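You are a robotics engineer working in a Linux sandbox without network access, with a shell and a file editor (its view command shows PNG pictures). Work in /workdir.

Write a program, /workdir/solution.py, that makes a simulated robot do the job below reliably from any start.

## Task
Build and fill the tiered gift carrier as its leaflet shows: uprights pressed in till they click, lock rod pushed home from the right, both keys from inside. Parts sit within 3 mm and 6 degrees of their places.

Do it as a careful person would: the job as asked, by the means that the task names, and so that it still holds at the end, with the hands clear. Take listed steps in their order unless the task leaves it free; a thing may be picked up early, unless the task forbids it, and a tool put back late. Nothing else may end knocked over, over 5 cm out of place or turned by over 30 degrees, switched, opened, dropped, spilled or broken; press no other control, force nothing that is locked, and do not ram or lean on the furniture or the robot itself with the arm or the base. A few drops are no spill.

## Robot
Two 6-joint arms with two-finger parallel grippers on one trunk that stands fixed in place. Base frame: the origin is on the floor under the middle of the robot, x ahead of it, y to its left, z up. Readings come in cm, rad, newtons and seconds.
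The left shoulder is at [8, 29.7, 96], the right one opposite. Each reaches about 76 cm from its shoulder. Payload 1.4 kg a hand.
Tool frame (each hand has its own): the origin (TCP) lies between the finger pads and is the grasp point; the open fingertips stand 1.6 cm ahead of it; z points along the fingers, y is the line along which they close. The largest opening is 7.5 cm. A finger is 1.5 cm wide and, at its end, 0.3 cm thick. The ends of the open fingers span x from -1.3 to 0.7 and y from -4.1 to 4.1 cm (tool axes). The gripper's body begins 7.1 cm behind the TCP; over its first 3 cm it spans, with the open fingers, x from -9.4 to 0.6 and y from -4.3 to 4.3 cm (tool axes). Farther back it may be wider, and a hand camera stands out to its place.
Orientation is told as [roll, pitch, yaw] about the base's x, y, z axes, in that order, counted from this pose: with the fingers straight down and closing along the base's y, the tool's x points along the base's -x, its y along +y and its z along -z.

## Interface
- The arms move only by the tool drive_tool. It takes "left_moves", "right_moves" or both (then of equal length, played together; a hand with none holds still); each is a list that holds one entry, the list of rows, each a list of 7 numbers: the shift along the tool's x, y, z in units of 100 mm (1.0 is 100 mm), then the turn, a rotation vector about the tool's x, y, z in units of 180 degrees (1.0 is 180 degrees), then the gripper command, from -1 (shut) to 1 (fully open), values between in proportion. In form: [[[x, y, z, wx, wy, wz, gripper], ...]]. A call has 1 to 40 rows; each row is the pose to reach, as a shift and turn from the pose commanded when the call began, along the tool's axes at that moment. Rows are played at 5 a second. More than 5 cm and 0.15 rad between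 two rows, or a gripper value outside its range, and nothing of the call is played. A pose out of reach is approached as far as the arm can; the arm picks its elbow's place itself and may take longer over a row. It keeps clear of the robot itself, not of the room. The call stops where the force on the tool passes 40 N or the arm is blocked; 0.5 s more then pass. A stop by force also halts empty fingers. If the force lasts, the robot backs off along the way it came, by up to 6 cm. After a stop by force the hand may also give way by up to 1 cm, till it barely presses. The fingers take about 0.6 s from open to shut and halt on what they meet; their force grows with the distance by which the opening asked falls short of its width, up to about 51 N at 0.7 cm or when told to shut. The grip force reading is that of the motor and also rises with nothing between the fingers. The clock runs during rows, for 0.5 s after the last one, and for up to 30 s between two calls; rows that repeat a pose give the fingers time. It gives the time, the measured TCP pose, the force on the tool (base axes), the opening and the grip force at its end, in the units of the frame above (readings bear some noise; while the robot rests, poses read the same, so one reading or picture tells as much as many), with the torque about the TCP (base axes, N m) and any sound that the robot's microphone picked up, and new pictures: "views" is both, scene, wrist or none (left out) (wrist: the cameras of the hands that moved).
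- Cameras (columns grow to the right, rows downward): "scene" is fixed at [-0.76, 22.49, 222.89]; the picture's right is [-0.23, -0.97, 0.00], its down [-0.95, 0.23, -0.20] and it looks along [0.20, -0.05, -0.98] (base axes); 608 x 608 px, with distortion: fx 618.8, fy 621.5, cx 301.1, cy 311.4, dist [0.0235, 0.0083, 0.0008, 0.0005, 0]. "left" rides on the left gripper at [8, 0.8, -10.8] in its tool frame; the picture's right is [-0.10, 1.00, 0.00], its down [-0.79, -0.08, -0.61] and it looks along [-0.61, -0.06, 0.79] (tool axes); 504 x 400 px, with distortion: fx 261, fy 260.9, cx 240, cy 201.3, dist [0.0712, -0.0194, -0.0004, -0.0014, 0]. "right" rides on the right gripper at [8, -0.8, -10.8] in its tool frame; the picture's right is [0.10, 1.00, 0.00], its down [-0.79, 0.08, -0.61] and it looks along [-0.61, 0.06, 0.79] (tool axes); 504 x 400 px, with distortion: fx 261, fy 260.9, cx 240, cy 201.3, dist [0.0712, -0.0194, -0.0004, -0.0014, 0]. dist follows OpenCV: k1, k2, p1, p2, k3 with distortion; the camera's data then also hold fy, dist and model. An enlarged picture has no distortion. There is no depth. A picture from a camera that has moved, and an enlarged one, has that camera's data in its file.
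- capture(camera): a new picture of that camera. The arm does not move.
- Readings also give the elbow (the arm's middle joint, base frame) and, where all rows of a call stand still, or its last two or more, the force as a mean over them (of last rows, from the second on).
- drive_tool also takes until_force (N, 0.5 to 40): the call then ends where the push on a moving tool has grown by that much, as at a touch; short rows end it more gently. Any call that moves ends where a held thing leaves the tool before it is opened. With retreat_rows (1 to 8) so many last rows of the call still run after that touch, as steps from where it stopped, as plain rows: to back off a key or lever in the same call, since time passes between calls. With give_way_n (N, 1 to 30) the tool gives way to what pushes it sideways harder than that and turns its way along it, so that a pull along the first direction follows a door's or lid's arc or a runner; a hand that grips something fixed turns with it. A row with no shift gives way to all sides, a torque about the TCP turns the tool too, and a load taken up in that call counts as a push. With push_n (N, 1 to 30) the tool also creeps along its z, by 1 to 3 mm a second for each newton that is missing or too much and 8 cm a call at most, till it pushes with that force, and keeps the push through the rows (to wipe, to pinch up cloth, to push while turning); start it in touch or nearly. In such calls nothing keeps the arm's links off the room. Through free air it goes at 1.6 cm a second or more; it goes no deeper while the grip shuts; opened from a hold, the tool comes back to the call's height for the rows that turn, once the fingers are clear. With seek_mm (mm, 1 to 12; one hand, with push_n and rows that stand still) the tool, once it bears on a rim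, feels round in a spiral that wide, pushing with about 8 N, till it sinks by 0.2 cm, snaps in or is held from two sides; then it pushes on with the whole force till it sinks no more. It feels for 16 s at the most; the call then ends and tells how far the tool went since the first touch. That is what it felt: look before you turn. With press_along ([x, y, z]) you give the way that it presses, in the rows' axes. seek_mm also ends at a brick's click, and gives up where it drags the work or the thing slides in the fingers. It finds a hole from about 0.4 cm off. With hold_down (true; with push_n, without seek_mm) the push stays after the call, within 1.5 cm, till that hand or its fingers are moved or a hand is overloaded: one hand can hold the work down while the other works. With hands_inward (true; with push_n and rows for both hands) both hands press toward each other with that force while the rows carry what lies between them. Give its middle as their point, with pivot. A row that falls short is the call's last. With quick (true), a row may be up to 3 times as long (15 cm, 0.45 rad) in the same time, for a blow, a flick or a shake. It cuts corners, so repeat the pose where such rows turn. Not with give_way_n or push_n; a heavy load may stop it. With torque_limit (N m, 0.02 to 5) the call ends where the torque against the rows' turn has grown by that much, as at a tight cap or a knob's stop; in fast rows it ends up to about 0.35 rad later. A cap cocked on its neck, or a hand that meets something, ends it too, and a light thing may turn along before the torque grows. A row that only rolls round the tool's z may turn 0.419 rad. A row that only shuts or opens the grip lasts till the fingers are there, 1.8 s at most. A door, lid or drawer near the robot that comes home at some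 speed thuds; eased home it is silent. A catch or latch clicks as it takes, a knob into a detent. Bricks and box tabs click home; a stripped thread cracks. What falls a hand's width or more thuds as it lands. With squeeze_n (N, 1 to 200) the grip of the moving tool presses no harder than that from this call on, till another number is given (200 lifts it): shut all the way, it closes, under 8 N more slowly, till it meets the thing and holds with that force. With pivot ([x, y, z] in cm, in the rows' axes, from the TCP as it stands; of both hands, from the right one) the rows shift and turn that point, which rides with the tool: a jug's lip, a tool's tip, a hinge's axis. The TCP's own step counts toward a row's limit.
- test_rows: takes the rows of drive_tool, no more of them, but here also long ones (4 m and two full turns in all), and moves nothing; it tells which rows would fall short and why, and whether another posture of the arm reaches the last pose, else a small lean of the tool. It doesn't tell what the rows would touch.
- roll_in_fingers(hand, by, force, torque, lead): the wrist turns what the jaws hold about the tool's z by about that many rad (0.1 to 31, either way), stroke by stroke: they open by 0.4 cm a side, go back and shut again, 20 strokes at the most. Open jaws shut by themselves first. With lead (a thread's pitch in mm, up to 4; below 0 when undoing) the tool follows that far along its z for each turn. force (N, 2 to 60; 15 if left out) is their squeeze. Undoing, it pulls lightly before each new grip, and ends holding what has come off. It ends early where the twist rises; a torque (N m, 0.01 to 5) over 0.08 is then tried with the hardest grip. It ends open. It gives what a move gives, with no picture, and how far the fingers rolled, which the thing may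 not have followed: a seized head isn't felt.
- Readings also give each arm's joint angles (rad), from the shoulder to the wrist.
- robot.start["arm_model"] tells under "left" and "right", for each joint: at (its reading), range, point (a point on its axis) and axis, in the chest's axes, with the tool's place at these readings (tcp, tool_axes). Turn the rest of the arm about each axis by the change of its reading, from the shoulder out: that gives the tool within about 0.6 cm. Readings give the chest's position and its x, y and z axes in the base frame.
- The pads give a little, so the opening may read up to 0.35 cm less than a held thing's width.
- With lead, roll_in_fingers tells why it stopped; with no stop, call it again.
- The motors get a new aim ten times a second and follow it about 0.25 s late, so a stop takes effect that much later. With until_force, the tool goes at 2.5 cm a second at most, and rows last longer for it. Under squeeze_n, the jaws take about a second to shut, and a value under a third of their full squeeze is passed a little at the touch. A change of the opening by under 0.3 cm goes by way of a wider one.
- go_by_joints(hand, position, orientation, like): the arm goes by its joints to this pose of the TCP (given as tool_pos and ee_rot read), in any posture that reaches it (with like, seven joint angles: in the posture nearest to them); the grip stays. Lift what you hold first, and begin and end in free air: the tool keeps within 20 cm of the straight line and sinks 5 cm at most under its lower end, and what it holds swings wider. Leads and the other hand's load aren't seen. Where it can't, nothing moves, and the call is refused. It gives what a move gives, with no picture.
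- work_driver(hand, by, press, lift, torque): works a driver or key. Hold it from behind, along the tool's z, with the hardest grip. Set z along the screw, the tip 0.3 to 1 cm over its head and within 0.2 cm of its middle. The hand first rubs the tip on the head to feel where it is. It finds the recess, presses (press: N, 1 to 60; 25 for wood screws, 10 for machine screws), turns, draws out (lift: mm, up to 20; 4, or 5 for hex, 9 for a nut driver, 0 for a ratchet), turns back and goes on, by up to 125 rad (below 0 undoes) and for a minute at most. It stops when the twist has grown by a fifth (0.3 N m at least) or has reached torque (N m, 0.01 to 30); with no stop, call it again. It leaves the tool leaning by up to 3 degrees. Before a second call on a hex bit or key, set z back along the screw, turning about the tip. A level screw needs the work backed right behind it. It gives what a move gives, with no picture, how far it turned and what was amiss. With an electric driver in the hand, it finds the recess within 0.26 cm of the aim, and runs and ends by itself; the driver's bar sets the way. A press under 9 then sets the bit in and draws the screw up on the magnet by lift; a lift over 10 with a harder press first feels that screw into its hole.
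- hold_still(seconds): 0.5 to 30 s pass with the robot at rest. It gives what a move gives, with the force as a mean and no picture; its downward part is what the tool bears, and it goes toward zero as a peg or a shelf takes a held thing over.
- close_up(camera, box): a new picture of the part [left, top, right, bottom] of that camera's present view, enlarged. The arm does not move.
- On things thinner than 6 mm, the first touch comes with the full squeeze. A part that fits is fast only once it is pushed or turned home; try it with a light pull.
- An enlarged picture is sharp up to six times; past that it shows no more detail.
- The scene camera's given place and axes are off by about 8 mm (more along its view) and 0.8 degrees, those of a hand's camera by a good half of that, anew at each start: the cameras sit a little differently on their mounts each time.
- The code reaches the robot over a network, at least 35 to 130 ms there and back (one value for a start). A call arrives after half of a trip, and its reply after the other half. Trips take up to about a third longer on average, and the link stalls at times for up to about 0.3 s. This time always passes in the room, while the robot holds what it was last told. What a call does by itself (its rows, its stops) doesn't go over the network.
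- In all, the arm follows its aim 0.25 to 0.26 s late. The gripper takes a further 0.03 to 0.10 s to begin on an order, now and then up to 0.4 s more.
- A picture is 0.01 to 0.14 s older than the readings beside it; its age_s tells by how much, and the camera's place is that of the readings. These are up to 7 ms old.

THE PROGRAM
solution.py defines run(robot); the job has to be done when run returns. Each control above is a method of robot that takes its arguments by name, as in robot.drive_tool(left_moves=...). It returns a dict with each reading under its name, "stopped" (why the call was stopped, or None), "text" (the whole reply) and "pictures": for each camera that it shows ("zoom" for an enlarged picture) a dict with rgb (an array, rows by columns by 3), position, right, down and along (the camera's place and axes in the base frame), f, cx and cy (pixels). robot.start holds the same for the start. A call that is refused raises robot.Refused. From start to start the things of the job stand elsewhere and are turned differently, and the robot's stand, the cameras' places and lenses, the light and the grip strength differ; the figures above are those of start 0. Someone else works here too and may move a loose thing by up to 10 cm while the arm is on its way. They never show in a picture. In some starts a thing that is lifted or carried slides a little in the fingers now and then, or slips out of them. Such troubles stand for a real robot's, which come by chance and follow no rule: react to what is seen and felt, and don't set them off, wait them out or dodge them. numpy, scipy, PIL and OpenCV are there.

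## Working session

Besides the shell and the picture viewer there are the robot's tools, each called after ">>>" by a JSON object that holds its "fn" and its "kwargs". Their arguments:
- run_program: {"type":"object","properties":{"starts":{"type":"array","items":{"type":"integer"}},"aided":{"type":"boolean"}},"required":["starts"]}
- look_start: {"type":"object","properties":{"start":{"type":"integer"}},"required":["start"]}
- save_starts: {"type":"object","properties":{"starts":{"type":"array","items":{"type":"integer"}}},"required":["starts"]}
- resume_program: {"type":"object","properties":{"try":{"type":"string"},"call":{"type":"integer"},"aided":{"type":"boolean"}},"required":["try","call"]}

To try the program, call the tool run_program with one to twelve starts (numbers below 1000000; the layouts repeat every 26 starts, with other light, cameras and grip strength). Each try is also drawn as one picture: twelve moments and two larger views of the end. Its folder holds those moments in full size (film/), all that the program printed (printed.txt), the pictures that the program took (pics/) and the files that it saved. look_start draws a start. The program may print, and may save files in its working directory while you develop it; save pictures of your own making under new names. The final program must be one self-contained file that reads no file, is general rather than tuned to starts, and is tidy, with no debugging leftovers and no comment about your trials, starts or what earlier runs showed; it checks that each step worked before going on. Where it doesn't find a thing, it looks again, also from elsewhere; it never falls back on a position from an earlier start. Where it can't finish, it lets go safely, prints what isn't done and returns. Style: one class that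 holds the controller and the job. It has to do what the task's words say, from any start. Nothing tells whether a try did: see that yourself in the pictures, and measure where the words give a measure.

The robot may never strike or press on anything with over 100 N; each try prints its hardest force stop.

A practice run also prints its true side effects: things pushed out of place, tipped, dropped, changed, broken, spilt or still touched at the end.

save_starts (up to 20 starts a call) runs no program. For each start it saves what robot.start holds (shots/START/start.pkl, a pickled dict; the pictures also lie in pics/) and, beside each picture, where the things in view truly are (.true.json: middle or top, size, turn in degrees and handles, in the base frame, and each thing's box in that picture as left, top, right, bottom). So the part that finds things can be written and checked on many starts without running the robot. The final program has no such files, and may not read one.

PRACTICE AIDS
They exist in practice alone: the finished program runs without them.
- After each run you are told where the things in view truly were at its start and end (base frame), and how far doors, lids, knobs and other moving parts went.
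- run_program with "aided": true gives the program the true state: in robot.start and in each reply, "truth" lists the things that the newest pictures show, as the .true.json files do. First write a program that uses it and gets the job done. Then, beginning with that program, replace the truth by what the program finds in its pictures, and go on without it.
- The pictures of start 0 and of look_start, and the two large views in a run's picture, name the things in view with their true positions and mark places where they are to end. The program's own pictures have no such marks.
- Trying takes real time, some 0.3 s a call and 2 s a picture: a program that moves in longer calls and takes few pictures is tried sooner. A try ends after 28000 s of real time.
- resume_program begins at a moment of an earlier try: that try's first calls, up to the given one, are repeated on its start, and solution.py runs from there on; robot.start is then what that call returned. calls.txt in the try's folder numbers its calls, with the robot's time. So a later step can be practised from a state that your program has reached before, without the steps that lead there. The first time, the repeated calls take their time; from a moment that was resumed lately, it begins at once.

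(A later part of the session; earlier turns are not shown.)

```bash
cd /workdir; ls; ls runs | head -40; wc -l src/*.py dev/*.py
```

```text
dev
pics
runs
shots
solution.py
src
start0
tmp
002_start1
003_start6
004_start4
005_start4
006_start4
007_start0
007_start1
007_start10
007_start11
007_start12
007_start2
007_start3
007_start5
007_start6
007_start7
007_start8
007_start9
   79 src/a_math.py
  106 src/b_shapes.py
  136 src/c_parts.py
  198 src/d_fit.py
   58 src/e_arm.py
   36 dev/base0.py
   22 dev/kin0.py
   33 dev/lib.py
   12 dev/mont.py
    8 dev/rect.py
  688 total
```

```bash
cd /workdir; cat src/a_math.py src/b_shapes.py src/c_parts.py
```

```text
import math
from types import SimpleNamespace as Record

import cv2
import numpy as np
from scipy.spatial import ConvexHull
from scipy.spatial.transform import Rotation

X, Y, Z = np.eye(3)
DEG = math.pi / 180


# ---------------------------------------------------------------- poses (4 x 4, cm)

def turn(vector):
    return cv2.Rodrigues(np.asarray(vector, float))[0]


def turn_of(matrix):
    return Rotation.from_matrix(matrix[:3, :3]).as_rotvec()


def pose(position=(0, 0, 0), rotation=None):
    result = np.eye(4)
    result[:3, 3] = position
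    if rotation is not None:
        result[:3, :3] = rotation
    return result


def flat(x, y, z, yaw=0.0):
    return pose((x, y, z), turn(Z * yaw))


def yaw_of(frame):
    return math.atan2(frame[1, 0], frame[0, 0])


def inverse(frame):
    return pose(-frame[:3, :3].T @ frame[:3, 3], frame[:3, :3].T)


def apply(frame, points):
    return np.asarray(points, float) @ frame[:3, :3].T + frame[:3, 3]


def shifted(frame, shift):
    return pose(frame[:3, 3] + shift, frame[:3, :3])


def blend(first, second, share):
    swing = turn(share * turn_of(second[:3, :3] @ first[:3, :3].T))
    return pose(first[:3, 3] + share * (second[:3, 3] - first[:3, 3]), swing @ first[:3, :3])


def apart(first, second):
    """Distance and angle between two poses."""
    return (np.linalg.norm(first[:3, 3] - second[:3, 3]),
            np.linalg.norm(turn_of(first[:3, :3].T @ second[:3, :3])))


def screw(twist):
    """The rigid motion of a twist (velocity at the origin, then turn)."""
    shift, spin = twist[:3], twist[3:]
    once = np.cross(spin, shift)
    return pose(shift + once / 2 + np.cross(spin, once) / 6, turn(spin))


def freedom(frame, shifts, turns):
    """Twists (columns) of one standard deviation along and about the axes of a frame."""
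    axes, pivot = frame[:3, :3].T, frame[:3, 3]
    columns = [np.r_[axis * size, 0, 0, 0] for axis, size in zip(axes, np.broadcast_to(shifts, 3)) if size]
    columns += [np.r_[np.cross(pivot, axis), axis] * size * DEG
                for axis, size in zip(axes, np.broadcast_to(turns, 3)) if size]
    return np.array(columns).T


def unit(vector):
    return np.asarray(vector, float) / np.linalg.norm(vector)


# ---------------------------------------------------------------- shapes: convex solids and the edges that a camera sees

def corners(low, high):
    return np.array([(x, y, z) for x in (low[0], high[0]) for y in (low[1], high[1]) for z in (low[2], high[2])], float)


def planes_of(points):
    """The faces of the convex hull as rows (normal, offset), negative inside."""
    return np.unique(np.round(ConvexHull(points).equations, 5), axis=0)


def box_edges(low, high, leave=()):
    """Edges of a box as (start, end, normal, normal, sharp), without those of the faces to leave."""
    edges = []
    for along in range(3):
        u, v = (along + 1) % 3, (along + 2) % 3
        for side_u in (-1, 1):
            for side_v in (-1, 1):
                first, second = side_u * np.eye(3)[u], side_v * np.eye(3)[v]
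                if any(first @ face > 0.5 or second @ face > 0.5 for face in leave):
                    continue
                start = np.where(first + second > 0, high, low).astype(float)
                end = start.copy()
                end[along] = high[along]
                edges.append((start, end, first, second, True))
    return edges


def outline(points, normal):
    """A closed line on a face."""
    return [(a, b, normal, normal, True) for a, b in zip(points, np.roll(points, -1, axis=0))]


def rectangle(centre, u, v, normal):
    centre = np.asarray(centre, float)
    return outline(np.array([centre - u - v, centre + u - v, centre + u + v, centre - u + v]), normal)


def ring(centre, axis, radius, sides=32):
    u = unit(np.cross(axis, Y))
    angles = np.arange(sides)[:, None] * 2 * math.pi / sides
    return np.asarray(centre, float) + radius * (np.cos(angles) * u + np.sin(angles) * np.cross(axis, u))


def drum_edges(start, end, radius, rims=(True, True), end_radius=None):
    """Rims of a cylinder or cone, and its side lines, which show only where they bound it."""
    start, end = np.asarray(start, float), np.asarray(end, float)
    axis = unit(end - start)
    rays = ring((0, 0, 0), axis, 1.0)
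    rings = start + radius * rays, end + (end_radius or radius) * rays
    sides = rays + np.roll(rays, -1, axis=0)
    sides /= np.linalg.norm(sides, axis=1)[:, None]
    edges = [(a, b, n, m, False) for a, b, n, m in zip(*rings, sides, np.roll(sides, 1, axis=0))]
    for points, face, wanted in zip(rings, (-axis, axis), rims):
        if wanted:
            edges += [(a, b, face, n, True) for a, b, n in zip(points, np.roll(points, -1, axis=0), sides)]
    return edges


def drum(start, end, radius):
    axis = unit(np.subtract(end, start))
    return np.vstack([ring(start, axis, radius, 10), ring(end, axis, radius, 10)])


def skin_of(solid, spacing):
    """Points spread over the surface of a convex solid."""
    points = []
    for a, b, c in solid[ConvexHull(solid).simplices]:
        count = math.ceil(3 * max(np.linalg.norm(side) for side in (a - b, b - c, c - a)) / spacing)
        u, v = (grid.ravel() for grid in np.meshgrid(*[np.linspace(0, 1, count + 1)] * 2))
        points.append((a + u[:, None] * (b - a) + v[:, None] * (c - a))[u + v <= 1.001])
    points = np.vstack(points)
    points = points[np.argsort(-np.linalg.norm(points - solid.mean(0), axis=1))]
    return points[np.unique(np.round(points / spacing), axis=0, return_index=True)[1]]


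def gap_to(points, bodies, limit=3.0):
    """For each point, a lower bound of its distance to the bodies (shape, pose), up to the limit."""
    gaps = np.full(len(points), limit)
    low, high = points.min(0) - limit, points.max(0) + limit
    for shape, frame in bodies:
        hull = apply(frame, shape.hull)
        if (hull.min(0) < high).all() and (hull.max(0) > low).all():
            local = apply(inverse(frame), points)
            for planes in shape.solids:
                gaps = np.minimum(gaps, (planes[:, :3] @ local.T + planes[:, 3:]).max(0))
    return gaps


def make_shape(solids, edges, spacing=0.35, grain=1.0):
    """Solids (corner lists) hide things and are kept clear of; edges are cut into sample points."""
    rows = []
    for start, end, first, second, sharp in edges:
        length = np.linalg.norm(end - start)
        count = max(1, round(length / spacing + 0.013))
        rows += [np.r_[start + (end - start) * (k + 0.5) / count, (end - start) / length, first, second, sharp]
                 for k in range(count)]
    rows = np.array(rows).reshape(-1, 13)
    hull = np.vstack(solids)
    middle = (hull.min(0) + hull.max(0)) / 2
    return Record(solids=[planes_of(solid) for solid in solids], hull=hull, middle=middle,
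                  skin=np.vstack([skin_of(solid, grain) for solid in solids]) if grain else hull,
                  radius=np.linalg.norm(hull - middle, axis=1).max(), points=rows[:, :3], tangents=rows[:, 3:6],
                  normals=(rows[:, 6:9], rows[:, 9:12]), sharp=rows[:, 12] > 0)


G = dict(slab=1.8, rim=2.39, wall=0.45, mx=8.7, mw=0.615, ml=1.26, foot=0.62, tray=4.48, iz=1.79, wr=2.18, wx=3.6, wy=2.6,
         sp=4.6, sw=1.575, sl=4.285, siz=1.79, lid0=0.62, lid1=1.17, kx=1.39, ky=1.18, kz=3.38, kh=2.28, khw=0.5, l1=0.885, l2=1.065,
         ub=1.24, ubw=1.21, ul=14.72, ut=17.56, utw=0.99, rh=10.1, rhw=0.425, keyh=16.3, keyw=0.38,
         bw=0.665, bl=1.05, bx=8.7, khl=1.16, ksl=2.07, ksw=0.3, ks0=0.03, ks1=0.63, rr=0.29, rl=19.45, rhl=1.9, rhr=0.75,
         tr=2.09, th=2.5, tb=0.15, tr1=1.575, tr2=1.695, fl=4.17, fw=1.485, fh=2.12, fb=0.02, fx1=1.32, fy1=4.0,
         rh0=0.15, bz0=0.27,
         t0=0.3, t1=0.77, z1=-1.07, t2=2.3, z2=-4.76, xo=0.65, xi=0.6, xi2=5.16, yi0=0.0, yi2=0.19, ztip=1.57)


def frame_solids(bottom, top):
    inner_x, inner_y = 8 - G['wall'], 6 - G['wall']
    return [corners((-8, -6, bottom), (8, -inner_y, top)), corners((-8, inner_y, bottom), (8, 6, top)),
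            corners((-8, -6, bottom), (-inner_x, 6, top)), corners((inner_x, -6, bottom), (8, 6, top))]


def base_shape():
    low, high = (-10.7, -6.6, G['bz0']), (10.7, 6.6, G['slab'])
    edges = box_edges(low, high) + box_edges((-8, -6, G['slab']), (8, 6, G['rim']))
    for level in (G['slab'], G['rim']):
        edges += rectangle((0, 0, level), X * (8 - G['wall']), Y * (6 - G['wall']), Z)
    for side in (-1, 1):
        edges += rectangle((side * G['mx'], 0, G['slab']), X * G['mw'], Y * G['ml'], Z)
    return make_shape([corners(low, high)] + frame_solids(G['slab'], G['rim']), edges)


def tray_shape(hollows, level):
    edges = box_edges((-8, -6, G['foot']), (8, 6, G['tray'])) + hollows
    for height in (level, G['tray']):
        edges += rectangle((0, 0, height), X * (8 - G['wall']), Y * (6 - G['wall']), Z)
    return make_shape([corners((-7.5, -5.5, 0), (7.5, 5.5, level))] + frame_solids(G['foot'], G['tray']), edges)


def round_tray_shape():
    return tray_shape([edge for x in (-1, 1) for y in (-1, 1)
                       for edge in outline(ring((x * G['wx'], y * G['wy'], G['iz']), Z, G['wr']), Z)], G['iz'])


def slotted_tray_shape():
    return tray_shape([edge for x in (-1, 0, 1)
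                       for edge in rectangle((x * G['sp'], 0, G['siz']), X * G['sw'], Y * G['sl'], Z)], G['siz'])


def lid_shape():
    plate = (-8, -6, G['lid0']), (8, 6, G['lid1'])
    knob = (-G['kx'], -G['ky'], G['lid1']), (G['kx'], G['ky'], G['kz'])
    edges = box_edges(*plate) + box_edges(*knob)
    for inset in (G['l1'], G['l2']):
        edges += rectangle((0, 0, G['lid1']), X * (8 - inset), Y * (6 - inset), Z)
    for side in (-1, 1):
        edges += rectangle((side * G['kx'], 0, G['kh']), Y * G['khw'], Z * G['khw'], side * X)
    return make_shape([corners(*plate), corners(*knob)], edges)


def upright_shape():
    """The origin is on the lower shoulder; z runs up its length and x through its holes."""
    body = (-0.6, -1.8, 0), (0.6, 1.8, G['ul'])
    foot = (-0.6, -G['ubw'], 0.15 - G['ub']), (0.6, G['ubw'], 0)
    head = (-0.6, -G['utw'], G['ul']), (0.6, G['utw'], G['ut'] - 0.25)
    edges = box_edges(*body, leave=(Z, -Z)) + box_edges(*foot, leave=(Z, -Z)) + box_edges(*head, leave=(Z, -Z))
    edges += rectangle((0, 0, -G['ub']), X * 0.45, Y * (G['ubw'] - 0.15), -Z)
    edges += rectangle((0, 0, G['ut']), X * 0.35, Y * (G['utw'] - 0.25), Z)
    for side in (-1, 1):
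        for level, half in ((G['rh'], G['rhw']), (G['keyh'], G['keyw'])):
            edges += rectangle((side * 0.6, 0, level), Y * half, Z * half, side * X)
        for level, inner, face in ((0, G['ubw'], -Z), (G['ul'], G['utw'], Z)):
            outer = np.array([0.6, side * 1.8, level])
            edges.append((outer, outer - 1.2 * X, face, side * Y, True))
            edges += [(np.array([x, side * inner, level]), np.array([x, side * 1.8, level]), face, X * x / 0.6, True)
                      for x in (-0.6, 0.6)]
    return make_shape([corners(*body), corners(*foot), corners(*head)], edges, 0.25)


def bar_shape():
    low, high = (-10.7, -1.8, 0), (10.7, 1.8, 1.2)
    edges = box_edges(low, high)
    for side in (-1, 1):
        edges += rectangle((side * G['bx'], 0, 1.2), X * G['bw'], Y * G['bl'], Z)
    return make_shape([corners(low, high)], edges, 0.25)


def key_shape():
    """The origin is under the head's shoulder; the shank points along x."""
    head = (-G['khl'], -0.7, 0), (0, 0.7, 1.6)
    shank = (0, -G['ksw'], G['ks0']), (G['ksl'], G['ksw'], G['ks1'])
    return make_shape([corners(*head), corners(*shank)], box_edges(*head) + box_edges(*shank, leave=(-X,)), 0.1)


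def rod_shape():
    """The origin is on the axis at the head's shoulder; the tip points along -x."""
    neck, tip, top = -X * (G['rl'] - 0.5), -X * G['rl'], X * G['rhl']
    edges = drum_edges(0 * X, neck, G['rr'], (False, False)) + drum_edges(neck, tip, G['rr'], (False, False), 0.08)
    edges += drum_edges(X * G['rh0'], top, G['rhr'])
    return make_shape([drum(0 * X, neck, G['rr'] - 0.02), drum(X * G['rh0'], top, G['rhr'] - 0.02)], edges, 0.2)


def tin_shape():
    edges = drum_edges(Z * G['tb'], Z * G['th'], G['tr'])
    edges += outline(ring(Z * 2.6, Z, G['tr1']), Z) + outline(ring(Z * 2.6, Z, G['tr2']), Z)
    return make_shape([drum(0 * Z, Z * G['th'], G['tr'] - 0.02)], edges)


def finger_shape():
    low, high = (-G['fw'], -G['fl'], G['fb']), (G['fw'], G['fl'], G['fh'])
    edges = box_edges(low, high) + rectangle(Z * 2.2, X * G['fx1'], Y * G['fy1'], Z)
    return make_shape([corners(low, high)], edges, 0.2)


def jaw_shape(side):
    """One finger of a gripper in the tool frame, with its pad at y = 0."""
    def placed(points):
        return np.array(points, float) * (1, side, 1)

    back = placed([(G['xo'], G['t0'], G['ztip']), (G['xo'], G['t1'], G['z1']), (G['xo'], G['t2'], G['z2'])])
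    slope = placed([(G['xo'], G['yi0'], G['ztip']), (-G['xi'], G['yi0'], G['ztip']), (-G['xi2'], G['yi2'], -3.6)])
    tip = placed([(G['xo'], 0.03, 1.6), (G['xo'], G['t0'] - 0.03, 1.6)])
    edges = [(a, b, X, X, True) for a, b in ((back[0], back[1]), (back[1], back[2]), (tip[0], tip[1]))]
    edges += [(a, b, -side * Y, -side * Y, True) for a, b in zip(slope, slope[1:])]
    point = [(x, y, 1.58) for x in (-0.58, 0.62) for y in (0.02, 0.28)]
    knee = [(x, y, -1.0) for x in (-2.8, 0.62) for y in (0.12, 0.72)]
    root = [(x, y, z) for x, z in ((-6.1, -4.7), (0.62, -4.7)) for y in (0.25, 2.25)]
    solids = [placed(point + knee), placed(knee + root), placed(corners((-9.4, 0.2, -6.2), (0.62, 2.6, -4.75)))]
    return make_shape(solids, edges, 0.12)


def palm_shape():
    camera = apply(pose((8.8, 0, -12.55), turn(-Y * 37.6 * DEG)), corners((-1.15, -2.0, -1.15), (1.15, 2.0, 1.15)))
    return make_shape([corners((-9.4, -4.4, -8.8), (0.7, 4.4, -6.1)), corners((-9.3, -2.9, -14.7), (-1.5, 2.9, -8.8)),
                       corners((-1.5, -0.9, -13.3), (8, 0.9, -12.3)), camera], [])


def all_shapes():
    return dict(base=base_shape(), round=round_tray_shape(), slotted=slotted_tray_shape(), lid=lid_shape(),
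                upright=upright_shape(), bar=bar_shape(), key=key_shape(), rod=rod_shape(), tin=tin_shape(),
                finger=finger_shape(), jaw1=jaw_shape(1), jaw0=jaw_shape(-1), palm=palm_shape())
```

```bash
cd /workdir; cat src/d_fit.py src/e_arm.py dev/lib.py dev/mont.py
```

```text
# ---------------------------------------------------------------- fitting shapes to pictures

BINS = 8


def make_view(picture, frame=None):
    """A picture with its camera and its colour gradients."""
    if frame is None:
        axes = np.array([picture['right'], picture['down'], picture['along']], float).T
        frame = pose(picture['position'], Rotation.from_matrix(axes).as_matrix())
    rgb = np.asarray(picture['rgb'])
    tone = cv2.GaussianBlur(np.log(rgb.astype(np.float32) + 25), (0, 0), 0.9)
    return Record(rgb=rgb, frame=frame, f=picture['f'], centre=np.array([picture['cx'], picture['cy']]),
                  size=np.array(rgb.shape[1::-1]), maps={},
                  slopes=[cv2.Sobel(tone, cv2.CV_32F, dx, 1 - dx, scale=1 / 8) for dx in (1, 0)])


def project(view, points):
    local = apply(inverse(view.frame), points)
    return view.f * local[..., :2] / np.maximum(local[..., 2:], 0.5) + view.centre, local[..., 2]


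def pixel_motion(view, points, motions):
    """How the points' pixels move (n, 2, k) for their motions in space (n, 3, k)."""
    local = apply(inverse(view.frame), points)
    motions = view.frame[:3, :3].T @ motions
    return view.f / local[:, 2, None, None] * (motions[:, :2] - (local[:, :2] / local[:, 2:])[..., None] * motions[:, 2:])


def point_motion(points, twists):
    return twists[None, :3] + np.cross(twists[3:].T[None], points[:, None]).transpose(0, 2, 1)


def hidden(eye, points, bodies):
    """Which points lie behind one of the bodies (shape, pose), seen from the eye."""
    result = np.zeros(len(points), bool)
    for shape, frame in bodies:
        back = inverse(frame)
        start = apply(back, eye)
        rays = apply(back, points) - start
        reach = np.clip(rays @ (shape.middle - start) / (rays * rays).sum(1), 0, 1)
        near = np.flatnonzero(np.linalg.norm(start + reach[:, None] * rays - shape.middle, axis=1) < shape.radius)
        for planes in shape.solids if len(near) else ():
            rates = rays[near] @ planes[:, :3].T + 1e-9
            cuts = -(planes[:, :3] @ start + planes[:, 3] + 0.02) / rates
            enters, leaves = np.where(rates < 0, cuts, 0).max(1), np.where(rates > 0, cuts, 1).min(1)
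            result[near] |= np.maximum(enters, 0) < np.minimum(leaves, 1)
    return result


def visible_edges(view, bodies, others, margin=3):
    """Sample points of the bodies' edges that the view shows: place, normal in the picture, body, sample."""
    eye, found = view.frame[:3, 3], []
    for number, (shape, frame) in enumerate(bodies):
        sight = apply(inverse(frame), eye) - shape.points
        sight /= np.linalg.norm(sight, axis=1)[:, None]
        first, second = ((normal * sight).sum(1) for normal in shape.normals)
        shown = np.where(shape.sharp, np.maximum(first, second) > 0.12, first * second < 0)
        shown &= np.abs((shape.tangents * sight).sum(1)) < 0.96
        index = np.flatnonzero(shown)
        found.append(np.c_[apply(frame, shape.points[index]), shape.tangents[index] @ frame[:3, :3].T,
                           np.full(len(index), number), index])
    found = np.vstack(found)
    pixels, depth = project(view, found[:, :3])
    found = found[(depth > 3) & (pixels > margin).all(1) & (pixels < view.size - 1 - margin).all(1)]
    found = found[~hidden(eye, found[:, :3], list(bodies) + list(others))]
    along = pixel_motion(view, found[:, :3], found[:, 3:6, None])[..., 0]
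    along /= np.linalg.norm(along, axis=1)[:, None]
    return found[:, :3], along[:, ::-1] * (-1, 1), found[:, 6].astype(int), found[:, 7].astype(int)


def edge_maps(view, blur):
    """Per direction, how much edge lies within about `blur` pixels of each place."""
    if 'sharp' not in view.maps:
        gx, gy = view.slopes
        xx, xy, yy = (cv2.GaussianBlur(cv2.transform(a * b, np.ones((1, 3), np.float32)), (0, 0), 0.8)
                      for a, b in ((gx, gx), (gx, gy), (gy, gy)))
        view.maps['sharp'] = []
        for angle in np.arange(BINS) * math.pi / BINS:
            c, s = math.cos(angle), math.sin(angle)
            across = np.sqrt(np.maximum(c * c * xx + 2 * c * s * xy + s * s * yy, 0))
            along = np.sqrt(np.maximum(xx + yy - across * across, 0))
            excess = np.maximum(across - 2 * along, 0) ** 2
            view.maps['sharp'].append(excess / (excess + 0.04 ** 2))
    if blur not in view.maps:
        step = max(1, blur // 2)
        maps = []
        for sharp in view.maps['sharp']:
            small = cv2.resize(sharp, None, fx=1 / step, fy=1 / step, interpolation=cv2.INTER_AREA)
            ridge = cv2.GaussianBlur(small, (0, 0), blur / step) - 0.7 * cv2.GaussianBlur(small, (0, 0), (2 * blur + 3) / step)
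            maps.append(np.pad(ridge * math.hypot(1, blur / 1.5), 1))
        view.maps[blur] = np.array(maps), step
    return view.maps[blur]


def edge_steps(view, points, normals, reach):
    """For each point, the distance along its normal to the likeliest edge, and that edge's strength."""
    pixels = project(view, points)[0]
    offsets = np.arange(-math.ceil(2 * reach) - 1, math.ceil(2 * reach) + 1.1, 0.5)
    sums = 0
    for side in (-2, 0, 2):
        spots = (pixels[:, None] + offsets[:, None] * normals[:, None] + side * normals[:, None, ::-1] * (1, -1))
        spots = spots.astype(np.float32)
        sums = sums + sum(cv2.remap(slope, spots, None, cv2.INTER_CUBIC) * normals[:, k, None, None]
                          for k, slope in enumerate(view.slopes))
    strength = np.linalg.norm(sums, axis=2) / 3
    before, here, after = strength[:, :-2], strength[:, 1:-1], strength[:, 2:]
    worth = ((here > before) & (here >= after)) * here / (here + 0.1) * np.exp(-0.5 * (offsets[1:-1] / reach) ** 2)
    rows, best = np.arange(len(points)), worth.argmax(1)
    before, here, after = before[rows, best], here[rows, best], after[rows, best]
    steps = offsets[1:-1][best] + 0.25 * (after - before) / np.maximum(2 * here - before - after, 1e-9)
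    return steps, here ** 2 / (here ** 2 + 0.025 ** 2) * (worth.max(1) > 0)


def moved_bodies(bodies, motion):
    return [(shape, motion @ frame) for shape, frame in bodies]


def search(views, bodies, twists, others, random):
    """Likely values of the freedoms, best first, from a swarm that settles on ever sharper edge maps."""
    count, seen = twists.shape[1], []
    for view in views:
        points, normals = visible_edges(view, bodies, others, -20)[:2]
        keep = random.permutation(len(points))[:max(120, 300 // len(views))]
        if len(keep):
            bins = np.round(np.arctan2(normals[keep, 1], normals[keep, 0]) / math.pi * BINS).astype(np.int32) % BINS
            seen.append((view, project(view, points[keep])[0].astype(np.float32), bins,
                         pixel_motion(view, points[keep], point_motion(points[keep], twists)).astype(np.float32)))
    if not seen:
        return []
    rates = np.vstack([entry[3] for entry in seen]).reshape(-1, count).astype(float)
    gains, axes = np.linalg.eigh(2 * rates.T @ rates / len(rates))
    gains = np.sqrt(np.maximum(gains, 1e-9))
    if gains.max() < 1:
        return []

    def scores(swarm, blur):
        total = 0
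        for view, pixels, bins, rate in seen:
            maps, step = edge_maps(view, blur)
            columns, rows = (np.clip((pixels[:, k] + 0.5 + swarm.astype(np.float32) @ rate[:, k].T) / step + 1,
                                     0, maps.shape[2 - k] - 1).astype(np.int32) for k in (0, 1))
            total = total + maps.ravel()[(bins * maps.shape[1] + rows) * maps.shape[2] + columns].sum(1)
        return total / (len(rates) / 2) - 0.003 * (swarm ** 2).sum(1)

    def leaders(swarm, blur, number, gap):
        order = swarm[np.argsort(-scores(swarm, blur))[:600]]
        places, free, chosen = order @ axes * gains, np.ones(len(order), bool), []
        while free.any() and len(chosen) < number:
            chosen.append(free.argmax())
            free &= np.linalg.norm(places - places[chosen[-1]], axis=1) > gap
        return order[chosen]

    blurs = [blur for blur in (16, 8, 4, 2) if blur <= max(2, gains.max() / 3)] + [1]
    swarm = random.normal(size=(5000, count)) * 1.2
    for blur in blurs:
        for spread in (1.2, 0.6):
            best = leaders(swarm, blur, 40, 0.7 * blur)
            noise = random.normal(size=(1500, count)) * np.minimum(spread * blur / gains, 0.6) / math.sqrt(count / 3)
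            swarm = np.vstack([best, best[random.integers(len(best), size=1500) * random.integers(1, 3, 1500) // 2]
                               + noise @ axes.T])
    return list(leaders(swarm, 1, 3, 3.0))


def settle(views, bodies, twists, others, values):
    """Draw the bodies' edges onto those of the pictures, starting from these values of the freedoms."""
    values, count = values.copy(), twists.shape[1]
    for reach in (3.0, 2.0, 1.5, 1.5):
        rows, steps, trust, owners = [], [], [], []
        for view in views:
            points, normals, owner, _ = visible_edges(view, moved_bodies(bodies, screw(twists @ values)), others)
            if len(points):
                rows.append((pixel_motion(view, points, point_motion(points, twists)) * normals[..., None]).sum(1))
                step, strength = edge_steps(view, points, normals, reach)
                steps.append(step), trust.append(strength), owners.append(owner)
        if sum(map(len, rows)) < 8:
            return None
        rows, steps, trust, owners = (np.concatenate(column) for column in (rows, steps, trust, owners))
        change = np.zeros(count)
        for _ in range(4):
            weights = trust / (1 + ((steps - rows @ change) / (0.6 * reach)) ** 2) ** 2
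            scaled = weights / (1 + len(rows) / 60)
            information = rows.T @ (rows * scaled[:, None]) + np.eye(count)
            change = np.linalg.solve(information, rows.T @ (scaled * steps) - values)
        values += change
    support = trust * (np.abs(steps - rows @ change) < 1.5)
    return Record(values=values, motion=screw(twists @ values), spread=np.linalg.inv(information), count=len(rows),
                  match=support.mean(), merit=support.sum() / (len(rows) + 10) - 0.003 * values @ values,
                  matches=[support[owners == k].sum() / max(8, (owners == k).sum()) for k in range(len(bodies))])


def fit(views, bodies, twists, others=()):
    """The joint motion of the bodies, within the freedoms, that lays their edges best on the views; or None."""
    starts = search(views, bodies, twists, others, np.random.default_rng(0)) + [np.zeros(twists.shape[1])]
    results = [settle(views, bodies, twists, others, values) for values in starts]
    return max((result for result in results if result), key=lambda result: result.merit, default=None)


# ---------------------------------------------------------------- the arm's geometry

DOWN = np.diag([-1.0, 1.0, -1.0])
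JOINTS = [0, 1, 3, 4, 5, 6]
SQUARE = np.array([0, 0, 1, 1, 1, 0]) * math.pi / 2


def chain(arm, angles):
    """The tool's pose, the joints' axes and points on them."""
    motion, axes, points = np.eye(4), [], []
    for axis, point, change in zip(arm.axes, arm.points, angles - arm.at):
        axes.append(motion[:3, :3] @ axis)
        points.append(apply(motion, point))
        swing = turn(axis * change)
        motion = motion @ pose(point - swing @ point, swing)
    return motion @ arm.tool, np.array(axes), np.array(points)


def make_arm(model, chest):
    """The arm's model, restated for the square posture: upper arm up, forearm ahead, fingers down."""
    arm = Record(at=np.array(model['at'])[JOINTS], axes=np.array([unit(model['axis'][k]) for k in JOINTS]),
                 points=apply(chest, np.array(model['point'])[JOINTS]),
                 tool=chest @ pose(model['tcp'], Rotation.from_matrix(np.array(model['tool_axes']).T).as_matrix()))
    tool, axes, points = chain(arm, SQUARE)
    wrist = np.array([points[5, 0], points[5, 1], points[4, 2]])
    return Record(at=SQUARE, axes=axes, points=points, tool=tool, wrist=wrist, range=np.array(model['range'])[JOINTS],
                  wrist_in_tool=apply(inverse(tool), wrist))


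def joint_angles(arm, tool):
    """The joint angles for a tool pose, elbow up; None if it is too far."""
    foot, shoulder, elbow, knuckle = arm.points[:4]
    wrist = apply(tool, arm.wrist_in_tool) - foot
    heading = math.atan2(wrist[1], wrist[0])
    rest = turn(-Z * heading) @ tool[:3, :3] @ DOWN
    pitch, roll = math.atan2(rest[0, 2], rest[2, 2]), -math.asin(np.clip(rest[1, 2], -1, 1))
    spin = math.atan2(rest[1, 0], rest[1, 1])
    drop = knuckle[2] - arm.wrist[2]
    ahead = math.hypot(*wrist[:2]) + drop * math.sin(pitch) - (shoulder[0] - foot[0])
    above = wrist[2] + drop * math.cos(pitch) - (shoulder[2] - foot[2])
    upper, fore = np.linalg.norm(elbow - shoulder), np.linalg.norm(knuckle - elbow)
    cosine = (ahead ** 2 + above ** 2 - upper ** 2 - fore ** 2) / (2 * upper * fore)
    if abs(cosine) > 1:
        return None
    bend = math.acos(cosine)
    lean = math.atan2(ahead, above) - math.atan2(fore * math.sin(bend), upper + fore * cosine)
    bend -= math.atan2(knuckle[0] - elbow[0], knuckle[2] - elbow[2])
    signs = np.sign(arm.axes[range(6), (2, 1, 1, 1, 0, 2)])
    return SQUARE + signs * (heading, lean, bend, pitch - lean - bend, roll, spin)


def joint_room(arm, angles):
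    """How far the posture is from the nearest joint limit, or from a stretched elbow."""
    if angles is None:
        return -1.0
    return min((angles - arm.range[:, 0]).min(), (arm.range[:, 1] - angles).min(), angles[2] - 0.45)
import glob,pickle,time,os
for _f in sorted(glob.glob('/workdir/src/[a-e]_*.py')): exec(compile(open(_f).read(),_f,'exec'))
np.set_printoptions(precision=3,suppress=True,linewidth=170)
def load(pat): return pickle.load(open(sorted(glob.glob(pat))[0],'rb'))
def draw(view,bodies,others=(),col=(0,255,0),im=None,s=1,res=True):
    if im is None:
        im=(255*(view.rgb[...,::-1]/255.)**0.7).astype(np.uint8)
        im=cv2.resize(im,None,fx=s,fy=s,interpolation=cv2.INTER_CUBIC) if s!=1 else im.copy()
    P,n,_,_=visible_edges(view,bodies,others)
    if len(P)==0: return im
    st,tr=edge_steps(view,P,n,1.5)
    for u,a,b in zip(project(view,P)[0],st,tr):
        c=col if (not res or (abs(a)<1.5 and b>0.5)) else (0,0,255)
        cv2.circle(im,tuple(np.round(((u+0.5)*s-0.5)*16).astype(int)),12,c,-1,cv2.LINE_AA,4)
    return im
def mont(ims,cols,out='/workdir/tmp/a.png',scale=1):
    H=max(i.shape[0] for i in ims); W=max(i.shape[1] for i in ims)
    rows=(len(ims)+cols-1)//cols; M=np.zeros((rows*H,cols*W,3),np.uint8)
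    for k,i in enumerate(ims): M[k//cols*H:k//cols*H+i.shape[0],k%cols*W:k%cols*W+i.shape[1]]=i
    if scale!=1: M=cv2.resize(M,None,fx=scale,fy=scale,interpolation=cv2.INTER_AREA)
    cv2.imwrite(out,M)
LYING=turn(Y*math.pi/2)
def from_truth(t):
    x,y,z=t['centre']; a=t['yaw']*DEG; n=t['name']; z0=t['foot_top_z'][0]
    k={'carrier base':'base','round-welled tray':'round','slotted tray':'slotted','little tea tin':'tin','wrapped tea finger':'finger','carrier lid':'lid','lock rod':'rod','carrier handle bar':'bar','brass handle key':'key','carrier upright':'upright'}.get(n)
    if k is None: return None
    F=flat(x,y,z0,a)
    if k=='rod': F=flat(x,y,z,a)@pose((0,0,0),turn(-Y*1.35*DEG))@pose((8.75,0,0))
    if k=='key': F=F@pose((-0.45,0,0))
    if k=='upright': F=flat(x,y,z,a)@pose((0,0,0),LYING)@pose((0,0,-8.15))
    return k,F
def tool_pose(r,h): return pose(r[h+'_tool_pos'],Rotation.from_euler('xyz',r[h+'_ee_rot']).as_matrix()@np.diag([-1.,1,-1]))
def hand_bodies(S,T,op): return [(S['jaw1'],T@pose(Y*op/2)),(S['jaw0'],T@pose(-Y*op/2)),(S['palm'],T)]
import sys,cv2,numpy as np,os
out,cols=sys.argv[1],int(sys.argv[2]); scale=float(os.environ.get('S',1))
ims=[]
for f in sys.argv[3:]:
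    i=cv2.imread(f)
    if os.environ.get('G'): i=(255*(i/255.)**float(os.environ['G'])).astype(np.uint8)
    if scale!=1: i=cv2.resize(i,None,fx=scale,fy=scale,interpolation=cv2.INTER_AREA if scale<1 else cv2.INTER_CUBIC)
    cv2.putText(i,os.path.basename(f)[:-4],(3,14),0,0.45,(0,255,255),1); ims.append(i)
H=max(i.shape[0] for i in ims); W=max(i.shape[1] for i in ims)
rows=(len(ims)+cols-1)//cols; M=np.zeros((rows*H,cols*W,3),np.uint8)
for k,i in enumerate(ims): M[k//cols*H:k//cols*H+i.shape[0],k%cols*W:k%cols*W+i.shape[1]]=i
cv2.imwrite(out,M)
```

```bash
cd /workdir; cat solution.py; cat dev/base0.py dev/kin0.py; ls runs/007_start0 runs/007_start0/*/ | head -50; S=0.45 python dev/mont.py tmp/a.png 4 $(for s in 0 1 2 3 5 6 7 8 9 10 11 12; do echo runs/007_start$s/s04_leaf.png; done)
```

```text
import numpy as np, cv2, pickle, time, os
from scipy.spatial.transform import Rotation as Rot
R0=np.diag([-1.,1,-1])
def pose(p,R=None):
    T=np.eye(4); T[:3,3]=p
    if R is not None: T[:3,:3]=R
    return T
def eul(r,p,y): return Rot.from_euler('xyz',[r,p,y]).as_matrix()@R0
def deg(r,p,y): return eul(*np.radians([r,p,y]))
def rv(R): return Rot.from_matrix(R).as_rotvec()
def ex(w): return Rot.from_rotvec(w).as_matrix()
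class X:
    def __init__(s,robot):
        s.robot=robot; s.r=robot.start; s.log=[]; s.n=0
        s.cmd={h:s.meas(h) for h in ('left','right')}; s.g={'left':1,'right':1}
    def meas(s,h): return pose(s.r[h+'_tool_pos'],eul(*s.r[h+'_ee_rot']))
    def drive(s,h,T,g=None,step=3.5,hold=0,**kw):
        C=s.cmd[h]; D=np.linalg.inv(C)@T; d=D[:3,3]; w=rv(D[:3,:3])
        if g is not None: s.g[h]=g
        n=max(1,int(np.ceil(max(np.linalg.norm(d)/step,np.linalg.norm(w)/0.12))))
        rows=[list(d*k/n/10)+list(w*k/n/np.pi)+[s.g[h]] for k in range(1,n+1)]
        rows+= [rows[-1]]*hold
        t=time.time()
        s.r=s.robot.drive_tool(**{h+'_moves':[rows]},**kw); s.cmd[h]=T.copy()
        M=s.meas(h)
        if s.r['stopped']: print(h,T[:3,3],s.r['stopped'])
        s.log.append(dict(h=h,cmd=T.copy(),r={k:v for k,v in s.r.items() if k!='pictures'}))
        return s.r
    def shot(s,cam,box=None,name=''):
        t=time.time()
        r=s.robot.capture(camera=cam) if box is None else s.robot.close_up(camera=cam,box=box)
        p=list(r['pictures'].values())[0]
        pickle.dump(dict(pic=p,r={k:v for k,v in s.r.items() if k!='pictures'},truth=r.get('truth'),cam=cam,box=box),open('s%02d_%s.pkl'%(s.n,name),'wb'))
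        cv2.imwrite('s%02d_%s.png'%(s.n,name),p['rgb'][...,::-1]); s.n+=1

        return p
def run(robot):
    x=X(robot)
    for a,p in ((30,(22,48,99)),(65,(13,56,99)),(95,(0,56,99))):
        for h,sg in (('left',1),('right',-1)): x.drive(h,pose([p[0],sg*p[1],p[2]],deg(0,0,sg*a)),step=4.5)
    p=robot.start['pictures']['scene']
    def zoom(P,rad,name):
        c=np.array([p['right'],p['down'],p['along']])@(np.array(P)-p['position']); u=p['f']*c[0]/c[2]+p['cx']; v=p['f']*c[1]/c[2]+p['cy']
        H,W=p['rgb'].shape[:2]; hw=min(max(p['f']*rad/c[2],W/12),W/2); hh=hw*H/W
        u=np.clip(u,hw,W-hw); v=np.clip(v,hh,H-hh)
        x.shot('scene',[int(u-hw),int(v-hh),int(u+hw),int(v+hh)],name)
    x.shot('scene',[0,0,608,608],'full')
    for y in (-42,0,42): zoom([45,y,75],33,'tile')
    b=[t for t in robot.capture(camera='scene')['truth'] if t['name']=='carrier base'][0]['centre']
    zoom([b[0]+29,b[1]+15,88],19,'leaf')
    # bias test: how the arm closes in on a target
    if False: pass
import numpy as np, cv2, pickle, time, os
from scipy.spatial.transform import Rotation as Rot
R0=np.diag([-1.,1,-1])
def pose(p,R=None):
    T=np.eye(4); T[:3,3]=p
    if R is not None: T[:3,:3]=R
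    return T
def eul(r,p,y): return Rot.from_euler('xyz',[r,p,y]).as_matrix()@R0
def deg(r,p,y): return eul(*np.radians([r,p,y]))
def rv(R): return Rot.from_matrix(R).as_rotvec()
def ex(w): return Rot.from_rotvec(w).as_matrix()
class X:
    def __init__(s,robot):
        s.robot=robot; s.r=robot.start; s.log=[]; s.n=0
        s.cmd={h:s.meas(h) for h in ('left','right')}; s.g={'left':1,'right':1}
    def meas(s,h): return pose(s.r[h+'_tool_pos'],eul(*s.r[h+'_ee_rot']))
    def drive(s,h,T,g=None,step=3.5,hold=0,**kw):
        C=s.cmd[h]; D=np.linalg.inv(C)@T; d=D[:3,3]; w=rv(D[:3,:3])
        if g is not None: s.g[h]=g
        n=max(1,int(np.ceil(max(np.linalg.norm(d)/step,np.linalg.norm(w)/0.12))))
        rows=[list(d*k/n/10)+list(w*k/n/np.pi)+[s.g[h]] for k in range(1,n+1)]
        rows+= [rows[-1]]*hold
        t=time.time()
        s.r=s.robot.drive_tool(**{h+'_moves':[rows]},**kw); s.cmd[h]=T.copy()
        M=s.meas(h)
        if s.r['stopped']: print(h,T[:3,3],s.r['stopped'])
        s.log.append(dict(h=h,cmd=T.copy(),r={k:v for k,v in s.r.items() if k!='pictures'}))
        return s.r
    def shot(s,cam,box=None,name=''):
        t=time.time()
        r=s.robot.capture(camera=cam) if box is None else s.robot.close_up(camera=cam,box=box)
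        p=list(r['pictures'].values())[0]
        pickle.dump(dict(pic=p,r={k:v for k,v in s.r.items() if k!='pictures'},truth=r.get('truth'),cam=cam,box=box),open('s%02d_%s.pkl'%(s.n,name),'wb'))
        cv2.imwrite('s%02d_%s.png'%(s.n,name),p['rgb'][...,::-1]); s.n+=1

        return p
class Kin:
    def __init__(s,m,chest=(0,0,96.)):
        k=[0,1,3,4,5,6]
        s.at=np.array(m['at'])[k]; s.ax=np.array(m['axis'])[k]; s.ax/=np.linalg.norm(s.ax,axis=1)[:,None]
        s.pt=np.array(m['point'])[k]+chest; s.rng=np.array(m['range'])[k]
        s.T0=pose(np.array(m['tcp'])+chest,Rot.from_matrix(np.array(m['tool_axes']).T).as_matrix())
    def chain(s,q):
        R=np.eye(3); t=np.zeros(3); A=[]; P=[]
        for a,p,d in zip(s.ax,s.pt,q-s.at):
            A.append(R@a); P.append(R@p+t)
            r=cv2.Rodrigues(a*d)[0]; t=t+R@(p-r@p); R=R@r
        return pose(t,R)@s.T0,np.array(A),np.array(P)
    def ik(s,T,q,it=60):
        q=np.array(q,float)
        for i in range(it):
            F,A,P=s.chain(q)
            e=np.r_[T[:3,3]-F[:3,3],15*cv2.Rodrigues(T[:3,:3]@F[:3,:3].T)[0].ravel()]
            if np.abs(e).max()<0.01: return q
            J=np.vstack([np.cross(A,F[:3,3]-P).T,15*A.T])
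            d=np.linalg.solve(J.T@J+0.5*np.eye(6),J.T@e); d*=min(1,0.5/np.abs(d).max())
            q=np.clip(q+d,s.rng[:,0],s.rng[:,1])
        return None
runs/007_start0:
calls.txt
film
film.png
pics
printed.txt
s00_full.pkl
s00_full.png
s01_tile.pkl
s01_tile.png
s02_tile.pkl
s02_tile.png
s03_tile.pkl
s03_tile.png
s04_leaf.pkl
s04_leaf.png
solution.py

runs/007_start0/film/:
00_0s.png
01_0s.png
02_5s.png
03_5s.png
04_5s.png
05_10s.png
06_10s.png
07_11s.png
08_11s.png
09_11s.png
10_11s.png
11_11s.png

runs/007_start0/pics/:
000_left.json
000_left.png
000_right.json
000_right.png
000_scene.json
000_scene.png
008_zoom.json
008_zoom.png
010_zoom.json
010_zoom.png
011_zoom.json
011_zoom.png
012_zoom.json
012_zoom.png
013_scene.json
013_scene.png
014_zoom.json
```

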